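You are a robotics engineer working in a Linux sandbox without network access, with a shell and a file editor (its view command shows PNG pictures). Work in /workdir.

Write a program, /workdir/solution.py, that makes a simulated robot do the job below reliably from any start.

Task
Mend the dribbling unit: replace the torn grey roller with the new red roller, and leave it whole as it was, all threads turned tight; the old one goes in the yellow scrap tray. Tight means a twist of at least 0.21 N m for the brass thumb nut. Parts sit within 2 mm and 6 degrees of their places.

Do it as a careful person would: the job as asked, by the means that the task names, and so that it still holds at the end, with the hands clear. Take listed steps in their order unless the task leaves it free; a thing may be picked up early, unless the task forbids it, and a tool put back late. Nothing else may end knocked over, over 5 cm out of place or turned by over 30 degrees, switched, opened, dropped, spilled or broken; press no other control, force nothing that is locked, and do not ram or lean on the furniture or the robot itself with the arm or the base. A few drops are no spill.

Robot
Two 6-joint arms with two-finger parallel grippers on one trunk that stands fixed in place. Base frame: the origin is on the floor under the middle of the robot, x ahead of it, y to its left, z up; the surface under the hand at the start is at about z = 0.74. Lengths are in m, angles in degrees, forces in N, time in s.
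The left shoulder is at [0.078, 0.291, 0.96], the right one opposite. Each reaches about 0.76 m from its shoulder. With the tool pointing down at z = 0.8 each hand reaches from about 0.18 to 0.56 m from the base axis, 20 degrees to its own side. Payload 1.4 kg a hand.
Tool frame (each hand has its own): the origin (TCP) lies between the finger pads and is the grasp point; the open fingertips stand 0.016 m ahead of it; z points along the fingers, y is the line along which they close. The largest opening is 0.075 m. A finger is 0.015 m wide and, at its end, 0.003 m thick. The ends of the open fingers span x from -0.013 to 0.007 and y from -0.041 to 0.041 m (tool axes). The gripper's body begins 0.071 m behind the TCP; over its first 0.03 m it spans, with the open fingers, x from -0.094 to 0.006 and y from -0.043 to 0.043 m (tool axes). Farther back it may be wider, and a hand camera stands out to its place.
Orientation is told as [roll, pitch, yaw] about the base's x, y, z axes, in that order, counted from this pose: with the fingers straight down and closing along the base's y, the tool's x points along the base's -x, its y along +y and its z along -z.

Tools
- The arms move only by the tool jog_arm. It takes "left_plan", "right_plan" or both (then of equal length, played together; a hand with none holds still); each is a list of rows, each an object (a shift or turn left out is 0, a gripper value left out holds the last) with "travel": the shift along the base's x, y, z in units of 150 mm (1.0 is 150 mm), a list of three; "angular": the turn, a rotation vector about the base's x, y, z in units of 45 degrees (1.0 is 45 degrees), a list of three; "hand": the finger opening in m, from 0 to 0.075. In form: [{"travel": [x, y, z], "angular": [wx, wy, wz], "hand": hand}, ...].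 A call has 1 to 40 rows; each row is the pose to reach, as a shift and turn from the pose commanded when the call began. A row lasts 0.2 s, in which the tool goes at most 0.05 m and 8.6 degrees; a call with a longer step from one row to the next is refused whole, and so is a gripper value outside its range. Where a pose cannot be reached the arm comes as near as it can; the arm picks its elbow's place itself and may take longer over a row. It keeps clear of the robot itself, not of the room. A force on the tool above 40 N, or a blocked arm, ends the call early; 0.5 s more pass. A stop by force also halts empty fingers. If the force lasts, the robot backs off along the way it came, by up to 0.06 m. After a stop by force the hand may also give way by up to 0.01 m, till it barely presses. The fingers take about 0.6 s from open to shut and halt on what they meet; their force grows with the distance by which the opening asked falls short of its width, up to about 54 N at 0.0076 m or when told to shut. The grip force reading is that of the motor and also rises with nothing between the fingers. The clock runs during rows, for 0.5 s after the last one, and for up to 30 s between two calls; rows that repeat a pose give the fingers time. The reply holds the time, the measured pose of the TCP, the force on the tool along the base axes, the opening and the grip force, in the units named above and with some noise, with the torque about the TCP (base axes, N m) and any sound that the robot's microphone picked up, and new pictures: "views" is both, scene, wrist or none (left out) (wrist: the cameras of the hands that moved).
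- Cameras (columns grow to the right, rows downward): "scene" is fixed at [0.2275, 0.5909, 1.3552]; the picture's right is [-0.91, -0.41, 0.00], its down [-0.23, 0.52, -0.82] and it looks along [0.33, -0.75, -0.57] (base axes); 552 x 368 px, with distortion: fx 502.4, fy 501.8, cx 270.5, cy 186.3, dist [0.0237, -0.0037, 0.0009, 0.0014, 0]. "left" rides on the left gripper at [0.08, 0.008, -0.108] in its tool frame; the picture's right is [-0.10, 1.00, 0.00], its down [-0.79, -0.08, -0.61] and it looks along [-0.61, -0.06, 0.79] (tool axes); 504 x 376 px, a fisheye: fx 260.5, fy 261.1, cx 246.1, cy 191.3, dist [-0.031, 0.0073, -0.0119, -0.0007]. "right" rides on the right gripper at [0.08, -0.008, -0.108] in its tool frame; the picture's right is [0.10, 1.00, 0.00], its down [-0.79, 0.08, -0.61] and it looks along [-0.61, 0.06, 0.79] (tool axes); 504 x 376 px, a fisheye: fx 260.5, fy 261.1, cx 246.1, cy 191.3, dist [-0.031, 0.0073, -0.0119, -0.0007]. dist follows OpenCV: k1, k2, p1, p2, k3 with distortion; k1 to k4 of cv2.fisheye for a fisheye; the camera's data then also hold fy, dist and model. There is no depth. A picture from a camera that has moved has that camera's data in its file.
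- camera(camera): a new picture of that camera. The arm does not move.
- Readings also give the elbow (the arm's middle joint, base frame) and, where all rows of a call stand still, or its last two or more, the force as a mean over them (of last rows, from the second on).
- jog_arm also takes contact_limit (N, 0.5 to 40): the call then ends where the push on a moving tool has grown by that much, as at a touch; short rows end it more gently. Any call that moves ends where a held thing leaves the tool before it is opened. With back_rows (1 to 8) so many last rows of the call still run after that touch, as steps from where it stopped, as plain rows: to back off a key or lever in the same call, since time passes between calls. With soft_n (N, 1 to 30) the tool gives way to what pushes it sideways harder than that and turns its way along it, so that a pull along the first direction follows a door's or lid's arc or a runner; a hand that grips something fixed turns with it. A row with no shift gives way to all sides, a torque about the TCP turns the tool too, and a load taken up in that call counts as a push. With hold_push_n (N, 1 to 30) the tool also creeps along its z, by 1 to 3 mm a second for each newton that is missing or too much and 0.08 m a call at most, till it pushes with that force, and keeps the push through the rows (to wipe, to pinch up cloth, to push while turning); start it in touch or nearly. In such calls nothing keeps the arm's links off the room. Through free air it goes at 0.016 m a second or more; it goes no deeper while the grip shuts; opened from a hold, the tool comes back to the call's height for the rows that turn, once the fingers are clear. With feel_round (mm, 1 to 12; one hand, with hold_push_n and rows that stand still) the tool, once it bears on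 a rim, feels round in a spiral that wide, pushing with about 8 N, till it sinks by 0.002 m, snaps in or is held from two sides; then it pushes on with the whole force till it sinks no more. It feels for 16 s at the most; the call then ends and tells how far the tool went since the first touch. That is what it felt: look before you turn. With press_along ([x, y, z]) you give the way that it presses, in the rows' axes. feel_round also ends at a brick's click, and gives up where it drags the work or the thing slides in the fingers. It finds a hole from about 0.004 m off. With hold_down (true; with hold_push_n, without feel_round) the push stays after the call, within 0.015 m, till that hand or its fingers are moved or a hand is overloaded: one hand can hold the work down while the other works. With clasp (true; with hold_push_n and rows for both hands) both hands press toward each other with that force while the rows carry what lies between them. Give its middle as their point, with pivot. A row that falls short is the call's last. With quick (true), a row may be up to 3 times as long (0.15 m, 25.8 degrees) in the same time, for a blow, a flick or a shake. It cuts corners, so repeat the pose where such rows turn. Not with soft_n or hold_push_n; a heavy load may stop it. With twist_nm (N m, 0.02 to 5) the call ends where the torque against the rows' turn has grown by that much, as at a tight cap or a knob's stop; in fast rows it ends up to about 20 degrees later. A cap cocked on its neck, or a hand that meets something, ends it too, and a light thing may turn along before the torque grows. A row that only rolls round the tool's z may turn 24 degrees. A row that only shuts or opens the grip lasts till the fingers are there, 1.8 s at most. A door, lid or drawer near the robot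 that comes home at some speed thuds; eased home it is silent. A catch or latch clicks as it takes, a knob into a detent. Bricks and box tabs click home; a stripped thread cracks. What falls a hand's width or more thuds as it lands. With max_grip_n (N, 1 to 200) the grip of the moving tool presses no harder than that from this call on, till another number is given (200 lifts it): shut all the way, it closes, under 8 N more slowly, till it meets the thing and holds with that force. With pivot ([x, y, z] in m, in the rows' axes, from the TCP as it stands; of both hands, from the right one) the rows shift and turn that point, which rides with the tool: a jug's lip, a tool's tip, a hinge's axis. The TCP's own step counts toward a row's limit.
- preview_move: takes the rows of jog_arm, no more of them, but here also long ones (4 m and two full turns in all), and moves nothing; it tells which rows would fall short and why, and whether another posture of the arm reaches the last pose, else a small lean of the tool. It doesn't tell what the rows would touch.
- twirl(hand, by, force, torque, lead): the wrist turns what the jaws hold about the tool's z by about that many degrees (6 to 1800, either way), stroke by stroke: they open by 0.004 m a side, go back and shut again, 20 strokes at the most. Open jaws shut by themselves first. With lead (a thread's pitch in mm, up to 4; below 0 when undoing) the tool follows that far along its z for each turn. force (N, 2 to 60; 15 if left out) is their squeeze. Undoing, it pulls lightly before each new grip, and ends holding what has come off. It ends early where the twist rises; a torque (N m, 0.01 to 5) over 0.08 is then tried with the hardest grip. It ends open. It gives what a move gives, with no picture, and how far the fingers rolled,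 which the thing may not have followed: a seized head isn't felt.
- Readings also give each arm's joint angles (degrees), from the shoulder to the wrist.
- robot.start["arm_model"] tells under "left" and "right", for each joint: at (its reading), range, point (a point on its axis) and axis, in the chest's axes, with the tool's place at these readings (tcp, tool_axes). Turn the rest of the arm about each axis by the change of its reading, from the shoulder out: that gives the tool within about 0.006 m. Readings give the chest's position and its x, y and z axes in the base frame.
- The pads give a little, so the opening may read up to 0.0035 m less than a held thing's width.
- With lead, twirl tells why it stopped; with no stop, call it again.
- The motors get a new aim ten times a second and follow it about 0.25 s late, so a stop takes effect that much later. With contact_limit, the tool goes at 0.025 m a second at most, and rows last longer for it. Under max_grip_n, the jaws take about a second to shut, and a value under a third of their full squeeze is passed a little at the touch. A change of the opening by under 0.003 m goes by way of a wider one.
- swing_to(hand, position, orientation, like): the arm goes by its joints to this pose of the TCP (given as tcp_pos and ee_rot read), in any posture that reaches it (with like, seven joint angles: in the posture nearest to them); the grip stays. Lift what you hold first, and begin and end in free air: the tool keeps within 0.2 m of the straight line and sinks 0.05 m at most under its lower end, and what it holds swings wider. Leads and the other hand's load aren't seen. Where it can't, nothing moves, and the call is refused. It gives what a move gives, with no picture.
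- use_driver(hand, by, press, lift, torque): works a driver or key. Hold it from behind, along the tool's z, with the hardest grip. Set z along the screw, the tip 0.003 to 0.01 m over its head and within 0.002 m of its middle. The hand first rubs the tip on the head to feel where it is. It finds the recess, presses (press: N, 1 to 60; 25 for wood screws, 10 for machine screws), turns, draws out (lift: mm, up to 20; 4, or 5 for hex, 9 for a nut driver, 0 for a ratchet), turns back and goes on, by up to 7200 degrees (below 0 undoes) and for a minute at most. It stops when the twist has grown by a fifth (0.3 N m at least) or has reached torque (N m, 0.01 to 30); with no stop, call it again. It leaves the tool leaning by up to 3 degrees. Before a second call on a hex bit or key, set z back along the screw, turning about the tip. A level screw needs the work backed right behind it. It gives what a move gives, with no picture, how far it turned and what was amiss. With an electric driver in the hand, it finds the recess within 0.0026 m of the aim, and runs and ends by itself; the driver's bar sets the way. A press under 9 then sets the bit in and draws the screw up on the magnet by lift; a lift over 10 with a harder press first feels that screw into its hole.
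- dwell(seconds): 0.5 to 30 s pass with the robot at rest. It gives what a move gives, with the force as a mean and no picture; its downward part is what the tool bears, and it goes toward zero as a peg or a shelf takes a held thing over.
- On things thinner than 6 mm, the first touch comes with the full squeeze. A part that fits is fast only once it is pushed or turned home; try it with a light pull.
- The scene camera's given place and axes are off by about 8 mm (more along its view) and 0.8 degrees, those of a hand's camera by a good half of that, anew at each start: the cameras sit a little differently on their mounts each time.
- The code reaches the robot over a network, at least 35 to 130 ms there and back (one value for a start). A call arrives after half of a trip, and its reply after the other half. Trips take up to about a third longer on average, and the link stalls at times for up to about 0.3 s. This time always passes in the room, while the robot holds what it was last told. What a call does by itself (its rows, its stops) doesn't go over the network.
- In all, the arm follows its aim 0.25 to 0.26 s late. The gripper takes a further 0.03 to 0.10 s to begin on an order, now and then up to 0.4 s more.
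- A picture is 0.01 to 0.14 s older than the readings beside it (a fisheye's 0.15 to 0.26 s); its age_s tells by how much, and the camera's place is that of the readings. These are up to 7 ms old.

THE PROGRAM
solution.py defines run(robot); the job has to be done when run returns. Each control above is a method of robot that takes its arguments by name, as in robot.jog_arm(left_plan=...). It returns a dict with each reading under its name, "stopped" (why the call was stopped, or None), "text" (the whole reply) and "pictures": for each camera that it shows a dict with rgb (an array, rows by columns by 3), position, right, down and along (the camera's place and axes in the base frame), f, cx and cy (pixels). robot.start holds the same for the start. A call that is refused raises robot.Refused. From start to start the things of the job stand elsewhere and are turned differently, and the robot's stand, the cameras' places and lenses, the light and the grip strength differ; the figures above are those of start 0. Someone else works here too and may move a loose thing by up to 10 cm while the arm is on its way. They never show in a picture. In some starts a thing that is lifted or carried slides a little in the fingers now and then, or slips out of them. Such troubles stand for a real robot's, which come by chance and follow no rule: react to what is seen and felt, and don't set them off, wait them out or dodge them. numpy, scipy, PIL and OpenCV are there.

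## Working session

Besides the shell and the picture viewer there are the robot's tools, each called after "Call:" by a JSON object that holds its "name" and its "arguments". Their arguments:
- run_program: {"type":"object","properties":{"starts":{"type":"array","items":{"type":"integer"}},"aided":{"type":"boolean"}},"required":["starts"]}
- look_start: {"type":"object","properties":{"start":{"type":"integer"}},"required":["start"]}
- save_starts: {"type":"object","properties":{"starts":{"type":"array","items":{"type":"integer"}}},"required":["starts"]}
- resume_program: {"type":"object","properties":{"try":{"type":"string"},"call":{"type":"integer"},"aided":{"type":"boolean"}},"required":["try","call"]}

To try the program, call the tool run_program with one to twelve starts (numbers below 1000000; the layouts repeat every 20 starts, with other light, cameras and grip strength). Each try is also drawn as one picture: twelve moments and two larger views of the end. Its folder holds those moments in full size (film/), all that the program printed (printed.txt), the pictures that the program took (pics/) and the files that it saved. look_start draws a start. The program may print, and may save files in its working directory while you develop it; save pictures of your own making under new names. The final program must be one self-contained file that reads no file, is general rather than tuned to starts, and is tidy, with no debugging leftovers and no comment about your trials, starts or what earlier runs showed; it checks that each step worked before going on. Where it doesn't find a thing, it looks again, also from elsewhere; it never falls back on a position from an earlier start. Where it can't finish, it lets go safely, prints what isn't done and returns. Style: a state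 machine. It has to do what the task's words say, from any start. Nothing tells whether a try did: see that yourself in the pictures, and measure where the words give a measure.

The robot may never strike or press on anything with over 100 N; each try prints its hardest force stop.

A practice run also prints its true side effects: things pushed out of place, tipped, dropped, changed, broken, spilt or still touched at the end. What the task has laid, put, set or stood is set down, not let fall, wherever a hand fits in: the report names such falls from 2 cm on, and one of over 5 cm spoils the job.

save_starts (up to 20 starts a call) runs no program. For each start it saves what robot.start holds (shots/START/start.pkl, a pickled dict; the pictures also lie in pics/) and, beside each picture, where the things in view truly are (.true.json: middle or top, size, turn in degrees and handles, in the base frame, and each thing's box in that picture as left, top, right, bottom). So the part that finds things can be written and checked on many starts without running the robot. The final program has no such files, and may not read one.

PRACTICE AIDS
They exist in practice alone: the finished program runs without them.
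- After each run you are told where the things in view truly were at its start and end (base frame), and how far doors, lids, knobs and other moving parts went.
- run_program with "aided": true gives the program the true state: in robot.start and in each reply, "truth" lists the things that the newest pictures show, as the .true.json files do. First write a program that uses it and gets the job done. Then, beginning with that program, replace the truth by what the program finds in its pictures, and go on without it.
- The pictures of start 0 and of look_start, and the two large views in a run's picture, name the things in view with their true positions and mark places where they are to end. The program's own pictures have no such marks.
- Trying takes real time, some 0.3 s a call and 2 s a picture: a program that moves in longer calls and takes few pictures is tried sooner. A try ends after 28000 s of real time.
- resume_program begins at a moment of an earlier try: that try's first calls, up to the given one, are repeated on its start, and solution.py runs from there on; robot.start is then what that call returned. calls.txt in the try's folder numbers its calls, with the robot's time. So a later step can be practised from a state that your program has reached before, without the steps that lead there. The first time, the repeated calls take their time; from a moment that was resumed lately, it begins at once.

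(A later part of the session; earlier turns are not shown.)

```bash
cd /workdir && cat src/f_find.py src/g_bench.py
```

```text
# ----------------------------------------------------------------------------------- finding

def alike(colour):
    """The colours of the models that the picture does not tell from this one."""
    return (STEEL, DARK, GREY, WHITE, HOLE, FINGER) if colour == GREY else (colour,)


def covered(view, scene, colours=range(STEEL, FINGER + 1)):
    """Which pixels the scene's faces of some colours cover or nearly cover."""
    height, width = view.light.shape
    pixels = np.mgrid[:height:4, :width:4][::-1].reshape(2, -1).T + 1.5
    hit = np.isin(cast(view.local(scene), view.rays(pixels))[1], colours).reshape(-1, len(range(0, width, 4)))
    return ndimage.binary_dilation(hit).repeat(4, axis=0).repeat(4, axis=1)[:height, :width]


def window(view, pixels, share):
    """A grid over some pixels and a margin round them."""
    size = np.ptp(pixels, axis=0).max()
    low = np.maximum(pixels.min(axis=0) - share * size - 3, 0).astype(int)
    high = np.maximum(np.minimum(pixels.max(axis=0) + share * size + 3, view.light.shape[::-1]).astype(int), low)
    stride = 1 + int(size * (1 + 2 * share) / 70)
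    return np.mgrid[low[0]:high[0]:stride, low[1]:high[1]:stride].reshape(2, -1).T


def overlap(view, colour, moving, others):
    """How well the picture's patches of a colour and some shapes' faces of it cover each other."""
    pixels = window(view, view.project(np.vstack([apply(frame, shape.points) for shape, frame in moving])), 0.25)
    (depth, colours), (hider, behind) = (cast(view.local(things), view.rays(pixels)) for things in (moving, others))
    seen, expected = view.coloured(colour)[pixels[:, 1], pixels[:, 0]], colours == colour
    excused = ~expected & (np.isin(behind, alike(colour)) | (colour == GREY))
    counts = (hider >= depth) & ~excused & (view.valid[pixels[:, 1], pixels[:, 0]] > 0.5)
    return (counts & seen & expected).sum() / max((counts & (seen | expected)).sum(), 20)


def patches(view, colour, others):
    """The pixels of each patch of a colour that the known things do not account for."""
    mask = ndimage.binary_opening(view.coloured(colour) & ~covered(view, others, alike(colour)), np.ones((2, 2)))
    labels, count = ndimage.label(ndimage.binary_dilation(mask, np.ones((3, 3))))
    groups = [np.argwhere((labels == label) & mask)[:, ::-1] for label in range(1, count + 1)]
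    return [pixels for pixels in groups if len(pixels) >= 40]


def refit(view, colour, pieces, frame, others, basis, reaches):
    """Fits a thing from a guess of its pose; gives how sure the fit is, and the pose."""
    fit = Fit(view, placed(pieces, frame), others, basis, apply(frame, pieces[0][0].middle), reaches)
    frame = fit.motion @ frame
    return fit.match * overlap(view, colour, placed(pieces, frame), others), frame


def alone(kind):
    return [(kind.shape, np.eye(4))]


def surest(fits):
    return max(fits, key=lambda pair: pair[0], default=(0.0, None))


def recognise(view, kind, others, pieces=None):
    """Finds a thing that stands on the table from the patches of its colour; gives how sure, and its pose."""
    pieces, fits = pieces or alone(kind), []
    for pixels in patches(view, kind.colour, others):
        points = view.on_level(pixels, TABLE_Z + kind.top)[:, :2] / MM
        middle, sides, angle = cv2.minAreaRect(points.astype(np.float32))
        if 0.65 < max(sides) * MM / kind.length < 1.55 and norm(vec(*middle) - view.camera[:2, 3]) < 0.5:
            for half in (0, 180):
                guess = upright(vec(*middle, 0) + Z * (TABLE_Z + kind.rest), angle + half + 90 * (sides[0] > sides[1]))
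                if overlap(view, kind.colour, placed(pieces, guess), others) > 0.3:
                    fits.append(refit(view, kind.colour, pieces, guess, others, freedom((8, 8, 6), (2, 2, 7)), (20, 10, 5, 3)))
    return surest(fits)


def clearance(shape, frame, scene):
    """How far a shape stays from the table and the scene; below zero where it reaches into them."""
    points = apply(frame, shape.points[::3])
    return min(points[:, 2].min() - TABLE_Z, distance_to(scene, points).min())


def leads(view, kind, scene, others):
    """The patches that could be a thing, each with the point behind it on the table or the scene."""
    eye = view.camera[:3, 3]
    for pixels in patches(view, kind.colour, others):
        rays = view.rays(pixels)
        toward = unit_vector(rays.mean(axis=0))
        reach = min(cast(view.local(scene), toward[None])[0][0], norm(view.on_level(view.pixels(toward), TABLE_Z) - eye))
        if reach < 0.5 and 0.3 < 2 * reach * np.linalg.norm(rays - toward, axis=1).max() / kind.length < 1.9:
            yield pixels, apply(view.camera, toward * reach)


def explanations(view, kind, pixels, point, others):
    """Poses, in any attitude, in which a thing near a point would show as this patch; each with its worth."""
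    grid, mask = window(view, pixels, 0.4), np.zeros(view.light.shape, bool)
    mask[pixels[:, 1], pixels[:, 0]] = True
    seen, rays = mask[grid[:, 1], grid[:, 0]], view.rays(grid)
    hider, start = cast(view.local(others), rays)[0], apply(inverse(view.camera), point)
    for attitude in kind.tumbles if seen.sum() > 10 else ():
        middle = start - 20 * MM * unit_vector(start)
        for _ in range(3):
            frame = pose(apply(view.camera, middle)) @ attitude @ pose(-kind.shape.middle)
            depth, colours = cast(view.local([(kind.shape, frame)]), rays)
            shown = (colours == kind.colour) & (depth < hider + 2 * MM)
            scale = np.sqrt(shown.sum() / seen.sum())
            if not 0.4 < scale < 2:
                break
            direction = unit_vector(middle) + unit_vector(start) - unit_vector(rays[shown].mean(axis=0))
            middle = unit_vector(direction) * min(norm(middle) * scale ** 0.7, norm(start) + 8 * MM)
        else:
            away = abs(clearance(kind.shape, frame, others))
            yield (shown & seen).sum() / (shown | seen).sum() - 10 * max(away - 5 * MM, 0), frame


def distinct(kind, guesses, count):
    """The best few of some rated poses that differ from each other."""
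    def features(frame):
        return frame[:3, :3] if kind.axis is None else frame[:3, :3] @ kind.axis
    chosen = []
    for _, frame in sorted(guesses, key=lambda pair: -pair[0]):
        if len(chosen) < count and all(norm(features(frame) - features(other)) > 0.45
                                       or norm((frame - other)[:3, 3]) > 0.03 for other in chosen):
            chosen.append(frame)
    return chosen


def settled(shape, frame, scene):
    """The pose in which a shape that sinks straight down meets the table or the scene."""
    while clearance(shape, frame, scene) > 1 * MM:
        frame = shifted(frame, -Z * clearance(shape, frame, scene))
    return frame


class Table:
    """A map of the table top: where it was seen bare, and how high unknown things may stand."""
    CELL, CORNER, SIZE = 4 * MM, np.array([0.12, -0.7, TABLE_Z]), (190, 350)

    def __init__(self):
        self.cells = self.CORNER + self.CELL * np.dstack([*np.indices(self.SIZE), np.zeros(self.SIZE)])
        self.bare, self.taken, self.room, self.height = np.zeros((4, *self.SIZE))

    def add(self, view, scene, shaded=False):
        pixels = view.project(self.cells)
        distance = np.linalg.norm(self.cells - view.camera[:3, 3], axis=2)
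        weight = (sample(view.valid * ~covered(view, scene), pixels) > 0.99) * (distance < 0.6) / distance ** 2
        bare = sample(view.bare_table(shaded).astype(np.float32), pixels)
        self.bare += weight * bare
        self.taken += weight * (1 - bare)
        clutter = ndimage.binary_opening(self.taken > 0.7 * self.bare, np.ones((3, 3)))
        self.room = ndimage.distance_transform_edt((self.bare > 0) & ~clutter) * self.CELL
        self.height = clutter * 10 * MM + 1.4 * self.CELL * ndimage.distance_transform_edt(clutter)

    def at(self, layer, points):
        index = np.clip(np.rint((points - self.CORNER)[..., :2] / self.CELL), 0, np.array(self.SIZE) - 1).astype(int)
        return layer[index[..., 0], index[..., 1]]


# ------------------------------------------------------------------------ looking and moving

# Poses for the left hand, mirrored for the right: x, y, z in mm, yaw and lean in degrees.
PARK, PLAIN_VIEW = (240, 360, 970, 0, 5), (240, 360, 900, 0, -5)
LOOKOUTS = [(440, 250, 970, 0, 25), (440, 50, 970, -15, 25), (340, 170, 960, 0, 8), (360, 60, 970, -15, 8),
            (400, 380, 950, 15, 20), (500, 170, 930, 0, 30), (280, 80, 930, -20, 0)]
HOVER = 45 * MM
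SURE = 0.25


def station(hand, x, y, z, yaw, lean):
    return tool_at(vec(x, y * hand.side, z), yaw * hand.side, lean)


class Bench:
    """What is known of the things on the table, and how the hands look and move among them."""

    def __init__(self, robot):
        self.hands = [Hand(robot, "left"), Hand(robot, "right")]
        self.table, self.unit = Table(), None
        self.nuts = [Part("brass thumb nut", NUT_KIND, seat) for seat in NUT_SEATS.values()]
        self.bridge = Part("blue clamp bridge", BRIDGE_KIND, BRIDGE_SEAT)
        self.old = Part("torn grey roller", OLD_KIND, ROLLER_SEAT)
        self.new = Part("new red roller", NEW_KIND, ROLLER_SEAT)
        self.tray = Part("yellow scrap tray", TRAY_KIND)
        self.parts = self.nuts + [self.bridge, self.old, self.new, self.tray]
        self.hand, self.held, self.hold = self.hands[0], None, None
        self.mishaps, self.random = [], np.random.default_rng(0)

    def scene(self, *without):
        """The unit and the parts whose places are known, but for the held one."""
        parts = [part for part in self.parts if not part.lost and part not in (self.held, *without)]
        return ([] if self.unit is None else [(RIG, self.unit)]) + [(part.kind.shape, part.frame) for part in parts]

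    def in_view(self, *without):
        """The scene as the working hand's camera sees it: with the fingers and what they hold."""
        carried = [] if self.held in (None, *without) else [(self.held.kind.shape, self.hand.pose @ self.hold)]
        return self.scene(*without) + self.hand.own() + carried

    def clearances(self, centres, radii, scene):
        """How far each ball stays from the table and the scene, and from unknown things."""
        above = centres[:, 2] - TABLE_Z - radii
        known = np.minimum(above + 2 * MM, distance_to(scene, centres) - radii) if scene else above
        return known, above - self.table.at(self.table.height, centres)

    def use(self, hand):
        """Makes way for the other hand, if that is the one to work next."""
        if hand is not self.hand:
            self.park()
            self.hand = hand

    def park(self):
        self.travel(station(self.hand, *PARK))

    def travel(self, goal, opening=None):
        """Goes up, over and down to a pose, no higher than the things on the way call for."""
        hand, start = self.hand, self.hand.goal
        centres, radii, _ = hand_spheres(round(max(hand.opening, opening or 0), 3))
        if self.held:
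            load = apply(self.hold, self.held.kind.shape.points[::5])
            centres, radii = np.vstack([centres, load]), np.r_[radii, np.zeros(len(load))]
        for level in np.arange(min(start[2, 3], goal[2, 3]), 1.0, 0.012):
            try:
                up = hand.line(shifted(start, Z * max(level - start[2, 3], 0)))
                over = hand.line(shifted(goal, Z * max(level - goal[2, 3], 0)), up[-1])
                down = hand.line(goal, over[-1])
            except Trouble:
                break
            swept = np.vstack([apply(hand.pose_at(angles), centres) for angles in hand.rows(over, 0.012, 0.5) + over[:1]])
            known, unknown = self.clearances(swept, np.resize(radii, len(swept)), self.scene())
            if known.min() > 15 * MM and (unknown.min() > 5 * MM or level > TABLE_Z + 0.13):
                legs = [hand.rows(leg, step) for leg, step in ((up, 0.015), (over, 0.028), (down, 0.012))]
                return hand.play([row for leg in legs for row in leg + leg[-1:]], opening)
        raise Trouble(f"the {hand.name} hand has no clear way to {goal[:3, 3].round(3)}")

    def look(self, needs_unit=False):
        """Takes a picture and, if the unit shows in it, learns from that where the hand truly is."""
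        hand = self.hand
        view, tool = hand.look(), hand.pose
        fixed = [part for part in self.parts if part.seated and part is not self.held]
        unit = [(RIG, self.unit)] + [(part.kind.shape, part.frame) for part in fixed]
        for shift, degrees, reaches in ((4, 1.5, (16, 8, 4, 3)), (8, 3, (40, 24, 12, 6, 3, 3)))[:1 + needs_unit]:
            fit = Fit(view, unit, self.in_view(*fixed)[1:], freedom([shift] * 3, [degrees] * 3), tool[:3, 3], reaches)
            if fit.match > 0.38 and fit.count > 80:
                hand.learn(inverse(fit.motion) @ tool)
                view.camera = hand.pose @ hand.mount
                return view
        if needs_unit:
            raise Trouble("the unit does not show where it should")
        return view

    def sight(self, view, part, shifts, turns, reaches=(20, 10, 5, 3)):
        """Brings a part's pose up to date from a picture; tells whether it showed near its place."""
        sure, frame = refit(view, part.kind.colour, alone(part.kind), part.frame, self.in_view(part),
                            freedom(shifts, turns), reaches)
        if sure > SURE:
            part.frame = frame
        return sure > SURE

    def calibrate(self):
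        for hand in self.hands:
            hand.move(station(hand, *PARK), opening=0.075)
        for hand in self.hands:
            for shift in (vec(0, 0, 0), vec(40, 0, -20), vec(0, -60 * hand.side, 0), vec(60, 60 * hand.side, 0)):
                hand.move(shifted(station(hand, *PLAIN_VIEW), shift))
                if hand.calibrate(hand.look()):
                    break
            else:
                raise Trouble(f"the {hand.name} camera does not show the fingertips")
            hand.move(station(hand, *PARK))

    def register(self, view):
        """Finds the whole unit in a picture, with no guess, and learns the hand's pose from it."""
        hand, tool = self.hand, self.hand.pose
        sure, seen = recognise(view, UNIT_KIND, hand.own(), WHOLE_UNIT)
        if sure < 0.3:
            return
        if self.unit is None:
            level = nudged(seen, np.r_[0, 0, 0, np.cross(seen[:3, 2], Z)], tool[:3, 3])
            self.unit = upright([*level[:2, 3], TABLE_Z], yaw_of(level))
            for part in self.nuts + [self.bridge, self.old]:
                part.frame, part.lost, part.seated = self.unit @ part.seat, False, True
        hand.learn(self.unit @ inverse(seen) @ tool)
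        view.camera = hand.pose @ hand.mount

    def spot(self, view, part, to_beat=0.0):
        """Looks for a part that stands on the table; tells what the sighting is worth, near ones most."""
        sure, frame = recognise(view, part.kind, self.in_view(part))
        if sure < SURE:
            return 0.0
        ray = frame[:3, 3] - view.camera[:3, 3]
        if sure / norm(ray) > to_beat:
            part.lies_at(upright(frame[:3, 3] + ray * (TABLE_Z + part.kind.rest - frame[2, 3]) / ray[2], yaw_of(frame)))
        return sure / norm(ray)

    def survey(self):
        """Finds the unit, the new roller and the tray, and maps the table around them."""
        views, best = [], {self.new: 0.0, self.tray: 0.0}
        for lookouts in (LOOKOUTS[:3], LOOKOUTS[3:]):
            for hand, lookout in itertools.product(self.hands, lookouts):
                self.use(hand)
                self.travel(station(hand, *lookout))
                view = hand.look()
                self.register(view)
                if hand.sightings:
                    views.append((view, hand.own()))
                    best = {part: max(worth, self.spot(view, part, worth)) for part, worth in best.items()}
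            if all(hand.sightings for hand in self.hands) and all(best.values()):
                for view, fingers_then in views:
                    self.table.add(view, self.scene() + fingers_then)
                return
        missing = [part.name for part in best if part.lost] if all(hand.sightings for hand in self.hands) else ["unit"]
        raise Trouble("not found: " + ", ".join(missing))

    def search(self, part):
        """Looks for a lost part from here, then from each hand's lookouts, and follows up what shows."""
        last, examined = settled(part.kind.shape, part.frame, self.scene())[:3, 3], []
        hands = sorted(self.hands, key=lambda hand: hand is not self.hand)
        for hand, lookout in [(self.hand, None), *itertools.product(hands, LOOKOUTS)]:
            if lookout:
                self.use(hand)
                self.travel(station(hand, *lookout), 0.075)
            view = self.look()
            if part is self.tray:
                if self.spot(view, part):
                    return
                continue
            points = [point for _, point in leads(view, part.kind, self.scene(), self.in_view())]
            points = [point for point in points if all(norm(point - other) > 0.025 for other in examined)]
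            for point in sorted(points, key=lambda point: norm(point - last))[:2] + [last] * (lookout is None):
                examined.append(point)
                if self.examine(part, point):
                    return
        raise Trouble(f"the {part.name} is nowhere to be seen")

    def viewpoints(self, point):
        """The hand, and two poses of it, to see a point from two sides; no poses if no hand gets there."""
        above, aim = np.r_[point[:2], max(point[2] + 0.085, TABLE_Z + 0.11)], point + 10 * MM * Z
        centres, radii, _ = hand_spheres(0.075)
        pairs = []
        for hand in self.hands:
            rated = {}
            for yaw in np.arange(-105, 106, 15) + self.random.uniform(-7, 7):
                tool = tool_at(above, yaw, 22)
                eye = (tool @ hand.mount)[:3, 3]
                hidden = cast(placed(self.scene(), pose(-eye)), unit_vector(aim - eye)[None])[0][0] < norm(aim - eye) - 12 * MM
                if self.clearances(apply(tool, centres), radii, [])[1].min() > 0:
                    rated[yaw] = min(hand.ease(tool), 25) * (0.3 if hidden else 1) * (1 if hand is self.hand else 0.7)
            pairs += [(min(rated[first], rated[second]), hand, [tool_at(above, first, 22), tool_at(above, second, 22)])
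                      for first, second in itertools.combinations(rated, 2) if 55 < second - first < 80]
        worth, hand, tools = max(pairs, key=lambda pair: pair[0], default=(0, None, []))
        return hand, tools if worth > 2 else []

    def look_closely(self, point):
        """Two views of a point from different sides, each with the fingers as they stood."""
        hand, tools = self.viewpoints(point)
        sights = []
        for tool in tools:
            self.use(hand)
            self.travel(tool, 0.075)
            sights.append((self.look(), hand.own()))
        return sights

    def verify(self, part, sights):
        """Checks that a part shows where it belongs; if not, it counts as loose or lost from now on."""
        home = self.unit @ part.seat if part.seated else part.frame
        slack = 1.5 if part.seated else 6
        fits = [refit(view, part.kind.colour, alone(part.kind), home, self.scene(part) + own,
                      freedom([slack] * 3, [slack] * 3), (12, 6, 3, 3)) for view, own in sights]
        frames = [frame for sure, frame in fits if sure > SURE]
        if not part.seated and frames:
            part.lies_at(frames[0])
        elif not frames:
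            part.lose()
            raise Trouble(f"the {part.name} is not where it was left")
        elif min(norm((frame - home)[:3, 3]) for frame in frames) > part.kind.play:
            part.frame, part.tight, part.seated = frames[0], False, part in self.nuts

    def examine(self, part, point):
        """Looks at a point closely, and finds a part near it however it lies."""
        kind, fits = part.kind, []
        sights = [(view, self.scene() + own) for view, own in self.look_closely(point)]
        seeds = [settled(kind.shape, part.frame, self.scene()), self.unit @ part.seat]
        for (view, others), (second, second_others) in itertools.permutations(sights):
            guesses = [guess for pixels, near in leads(view, kind, self.scene(), others) if norm(near - point) < 0.1
                       for guess in explanations(view, kind, pixels, near, others)]
            for frame in distinct(kind, guesses, 7) + [seed for seed in seeds if norm(seed[:3, 3] - point) < 0.1]:
                sure, frame = refit(view, kind.colour, alone(kind), frame, others, freedom([7] * 3, [12] * 3), (24, 12, 6, 3, 3))
                if sure > SURE and clearance(kind.shape, frame, self.scene()) > -7 * MM:
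                    again, frame = refit(second, kind.colour, alone(kind), frame, second_others, freedom([2] * 3, [3] * 3), (8, 4, 3))
                    fits.append((np.sqrt(sure * again), frame))
        sure, frame = surest(fits)
        if sure > 0.33:
            part.lies_at(frame)
        return not part.lost
```

```bash
cd /workdir && cat src/h_carry.py
```

```text
# ---------------------------------------------------------------------------------- carrying

def turned(part, frames):
    """These poses of a part, each in all the turns that leave the part the same."""
    return [frame @ spin for frame in frames for spin in part.kind.turns]


class Porter(Bench):
    """Chooses grasps and free spots, picks parts up and puts them down."""

    def merit(self, hand, part, frame, grasp):
        """How comfortably a hand holds a part in a pose, and gets there; minus infinity where it cannot."""
        tool, way = frame @ grasp.tool, grasp.way_out(frame)
        if tool[2, 2] > -0.62 or abs(tool[2, 1]) > 0.45:
            return -np.inf
        path = np.r_[np.outer(vec(0, 7, 14, 22, 32, 45), way), HOVER * way + np.outer(vec(20, 45), Z)]
        ease = min(hand.ease(shifted(tool, shift)) for shift in path[[0, -2]]) - 4
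        if ease <= 0:
            return -np.inf
        (centres, radii, tips), scene = hand_spheres(part.kind.opening), self.scene(part)
        swept = (apply(tool, centres) + path[:, None]).reshape(-1, 3)
        known, unknown = (values.reshape(len(path), -1) / MM for values in self.clearances(swept, np.tile(radii, len(path)), scene))
        carried = (apply(frame, part.kind.shape.points[::4]) + path[2:5, None]).reshape(-1, 3)
        least = min(5 * known[:, tips].min(), 1.5 * (known[:, ~tips].min() - 3), ease, 16)
        if least <= 0 or distance_to(scene, carried).min() < -2 * MM:
            return -np.inf
        return (least - grasp.cost - 0.4 * np.clip(8 - unknown[0, ~tips].min(), 0, 40) - 12 * abs(tool[2, 1])
                - 8 * sum(gap(tool, other) < 0.025 for other in self.mishaps))

    def merits(self, part, grasps, frames, wanted=True):
        """Merit by hand, grasp and frame; of the hands' grasps only the wanted ones are rated."""
        table = np.full((len(self.hands), len(grasps), len(frames)), -np.inf)
        for hand, index in np.argwhere(np.broadcast_to(wanted, table.shape[:2])):
            table[hand, index] = [self.merit(self.hands[hand], part, frame, grasps[index]) for frame in frames]
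        return table

    def parking(self, part, rolls=(0,)):
        """Poses for a part on bare table, clear of everything, as near to the unit as may be."""
        shape, scene = part.kind.shape, self.scene(part)
        grid = np.array([(x, y, 0) for x in np.arange(-0.21, 0.04, 0.015) for y in np.arange(-0.3, 0.31, 0.015)])
        grid = self.unit[:3, 3] + grid[np.argsort(np.linalg.norm(grid + 0.05 * X, axis=1))]
        spots = []
        for yaw in part.kind.yaws if rolls == (0,) else range(0, 360, 30):
            points = grid[:, None] + apply(spun(Z, yaw), shape.points[::4] * [1, 1, 0])
            things = distance_to(scene, (points + 5 * MM * Z).reshape(-1, 3)).reshape(len(grid), -1)
            free = grid[(self.table.at(self.table.room, points).min(axis=1) > 16 * MM) & (things.min(axis=1) > 32 * MM)]
            for _ in range(5 if rolls == (0,) else 3):
                if len(free):
                    for roll in rolls:
                        attitude = spun(Z, yaw) @ spun(Y, roll)
                        spots.append(shifted(attitude, free[0] - Z * apply(attitude, shape.points)[:, 2].min()))
                    free = free[np.linalg.norm(free - free[0], axis=1) > 0.06]
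        return spots

    def detour(self, part, taking, leaving):
        """Merit, by hand, grasp and free spot, of stopping there for another grasp; and the spots."""
        spots = self.parking(part)
        wanted = [np.isfinite(table) & (table >= np.sort(table, axis=None)[-3]) for table in (taking, leaving)]
        between = self.merits(part, part.kind.grasps, turned(part, spots), wanted[0] | wanted[1])
        between = between.reshape(*taking.shape, len(spots), len(part.kind.turns)).max(axis=3)
        onward = np.minimum(between, leaving[..., None]).max(axis=(0, 1))
        return np.minimum(np.minimum(between, taking[..., None]), onward), spots

    def carry(self, part, places):
        """Takes a part to one of some places, or a step nearer to where a grasp gets it there."""
        grasps, sources = part.kind.grasps, turned(part, [part.frame])
        start = self.merits(part, grasps, sources)
        taking, leaving = start.max(axis=2), self.merits(part, grasps, turned(part, places)).max(axis=2, initial=-np.inf)
        values, by_spot = np.minimum(taking, leaving), None
        if values.max() < 3 and np.isfinite(taking.max()):
            table, spots = self.detour(part, taking, leaving)
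            if table.max(initial=-np.inf) > values.max() + 4:
                values, by_spot = table.max(axis=2), table
        if not np.isfinite(values.max()):
            return self.rescue(part)
        best = self.take(part, grasps, sources, start, values)
        self.put(places if by_spot is None else [spot for spot, value in zip(spots, by_spot[best]) if value > values[best] - 2])

    def rescue(self, part):
        """Takes an awkwardly lying part as it can be had, and sets it down as near to upright as it gets."""
        grasps, sources = part.kind.rescues, turned(part, [part.frame])
        start = self.merits(part, grasps, sources)
        taking = start.max(axis=2)
        for rolls in part.kind.stands:
            places = turned(part, self.parking(part, rolls))
            values = np.minimum(taking, self.merits(part, grasps, places, np.isfinite(taking)).max(axis=2, initial=-np.inf))
            if np.isfinite(values.max()):
                self.take(part, grasps, sources, start, values)
                return self.set_down()
        raise Trouble(f"no hand can take the {part.name} as it lies")

    def take(self, part, grasps, sources, start, values):
        """Picks a part up with the hand and the grasp of most value, and tells which they are."""
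        best = np.unravel_index(np.argmax(values + [[hand is self.hand] for hand in self.hands]), values.shape)
        self.use(self.hands[best[0]])
        part.frame = sources[start[best].argmax()]
        self.pick(part, grasps[best[1]])
        return best

    def pick(self, part, grasp):
        hand, kind, way = self.hand, part.kind, grasp.way_out(part.frame)
        self.travel(shifted(part.frame @ grasp.tool, way * HOVER), kind.opening)
        for height, slack in ((18 * MM, 5), (0, 2)):
            view, planned = self.look(part.seated), part.frame
            shifts, turns = ((0.5, 0.5, 0.5), (0.3, 0.3, 0.3)) if part.seated else ((slack, slack, slack / 2), (0.8, 0.8, slack))
            if not self.sight(view, part, shifts, turns) or gap(part.frame, planned) > 0.025:
                part.lose()
                raise Trouble(f"the {part.name} is no longer where it was seen")
            if part is self.new and height:
                self.check_gear(view)
            self.mishaps.append(part.frame @ grasp.tool)
            hand.creep(shifted(part.frame @ grasp.tool, way * height))
            self.mishaps.pop()
        hand.grip(kind.width - 9 * MM)
        self.lift(part, way * 30 * MM)

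    def check_gear(self, view):
        """Makes sure at which end the new roller has its gear."""
        part, basis = self.new, freedom((2, 2, 2), (1, 1, 2))
        (kept, _), (swapped, frame) = (refit(view, RED, alone(part.kind), part.frame @ spun(Z, half), self.in_view(part),
                                             basis, (7, 3, 3)) for half in (0, 180))
        if swapped > kept:
            part.lies_at(frame)
            raise Trouble("the new roller lies the other way round")

    def lift(self, part, shift):
        """Lifts the part that the fingers have shut on, and sees how it sits in them."""
        hand = self.hand
        self.held, self.hold, part.seated = part, inverse(hand.pose) @ part.frame, False
        self.feel_hold()
        hand.move(shifted(hand.goal, shift), 0.008)
        self.see_hold(self.look())

    def holds(self):
        return self.held is not None and abs(self.hand.opening - self.held.kind.width + 1 * MM) < 4 * MM

    def feel_hold(self):
        if not self.holds():
            raise Trouble(f"the fingers do not hold the {self.held.name}")

    def see_hold(self, view, needed=False):
        """Brings up to date how the held part sits between the fingers."""
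        self.feel_hold()
        part, tool = self.held, self.hand.pose
        for basis, reaches in ((freedom((1.5, 1, 1.5), (1, 3, 1), tool), (10, 5, 3, 3)),
                               (freedom((5, 1, 5), (2, 12, 2), tool), (40, 20, 10, 5, 3, 3))):
            sure, frame = refit(view, part.kind.colour, alone(part.kind), tool @ self.hold, self.in_view(part), basis, reaches)
            if sure > 0.33:
                self.hold = inverse(tool) @ frame
                return
        if needed:
            raise Trouble(f"the {part.name} does not show between the fingers")

    def choose(self, places):
        """The best of some places for the held part, as it sits in the fingers now; None if none will do."""
        frames, grasp = turned(self.held, places), Grasp(inverse(self.hold))
        values = [self.merit(self.hand, self.held, frame, grasp) - gap(frame @ grasp.tool, self.hand.goal) / 0.03 for frame in frames]
        return frames[int(np.argmax(values))] if np.isfinite(max(values, default=-np.inf)) else None

    def set_down(self):
        """Puts the held part on a free spot, upright if the hand can."""
        for rolls in self.held.kind.stands:
            places = self.parking(self.held, rolls)
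            if self.choose(places) is not None:
                return self.put(places)
        raise Trouble(f"there is no free spot for the {self.held.name}")

    def put(self, places):
        """Sets the held part down in its seat, in the tray or on the table."""
        part, hand, place = self.held, self.hand, self.choose(places)
        if place is None:
            raise Trouble(f"the {part.name} does not get to its place as it is held")
        seating = norm((self.unit @ part.seat - place)[:3, 3]) < 10 * MM
        heights = part.kind.hovers if seating else (35 * MM, 10 * MM)
        self.travel(shifted(place, Z * heights[0]) @ inverse(self.hold))
        view = self.look(seating)
        self.see_hold(view, seating)
        if not seating:
            place = self.confirm(view, place)
        for height in heights[1:]:
            hand.creep(shifted(place, Z * height) @ inverse(self.hold))
            self.see_hold(self.look(seating), seating)
        if seating:
            self.align(place, heights[-1])
        self.lower(place, seating)
        self.release(place, seating)

    def confirm(self, view, place):
        """Sees that the tray, or the bare table, is still under a place; gives the place as it is now."""
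        tray, part = self.tray, self.held
        if self.in_tray(place):
            within = inverse(tray.frame) @ place
            if not self.sight(view, tray, (6, 6, 3), (1, 1, 4), (30, 14, 7, 3)):
                tray.lose()
                raise Trouble("the tray is no longer where it was seen")
            return tray.frame @ within
        self.table.add(view, self.in_view(), shaded=True)
        if self.table.at(self.table.room, apply(place, part.kind.shape.points)).min() < 6 * MM:
            raise Trouble(f"something lies where the {part.name} was to go")
        return place

    def in_tray(self, frame):
        return not self.tray.lost and (np.abs(inverse(self.tray.frame) @ frame)[:3, 3] < vec(50, 75, 30)).all()

    def miss(self, place):
        """How far the held part is from a place, along the table and upward."""
        frame, ends = self.hand.pose @ self.hold, np.outer([-0.4, 0.4], Y) * self.held.kind.length
        errors = apply(frame, ends) - apply(place, ends)
        return np.linalg.norm(errors[:, :2], axis=1).max(), errors[:, 2].mean()

    def align(self, place, height):
        for _ in range(3):
            if self.miss(place)[0] < 1 * MM:
                return
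            self.hand.rise(6 * MM)
            self.hand.creep(shifted(place, Z * height) @ inverse(self.hold))
            self.see_hold(self.look(True), True)

    def lower(self, place, seating):
        """Lets the held part sink onto its place; where it catches on a rim, feels for the way in."""
        hand = self.hand
        try:
            hand.press(int(self.miss(place)[1] / (2 * MM)) + 4)
            for options in ({}, {"feel_round": 3}, {})[:3 if seating else 1]:
                if self.miss(place)[1] > 3 * MM:
                    hand.press(5 if options else min(int(self.miss(place)[1] / (2 * MM)) + 3, 20), **options)
        finally:
            hand.rest()
        self.feel_hold()
        if self.miss(place)[1] > (3.5 if seating else 8) * MM:
            raise Trouble(f"the {self.held.name} does not go down into its place")

    def release(self, place, seating):
        part, hand = self.held, self.hand
        hand.grip(part.kind.width + 11 * MM)
        self.held, part.frame = None, place if seating else hand.pose @ self.hold
        hand.rise(30 * MM)
        if not self.sight(self.look(seating), part, (2, 2, 2), (4, 4, 3), (14, 7, 3, 3)):
            part.lose()
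            raise Trouble(f"the {part.name} is not where it was put")
        if seating and norm((part.frame - place)[:3, 3]) > part.kind.play:
            raise Trouble(f"the {part.name} does not sit in its seat")
        part.seated = seating
        part.lies_at(place if seating else part.frame)

    def let_go(self):
        """As a last resort, lowers what is held till it bears on something and opens the fingers."""
        if self.held:
            self.hand.press(39)
            self.hand.rest()
            self.hand.grip(self.held.kind.opening)
            self.held = None
            self.hand.rise(HOVER)
```

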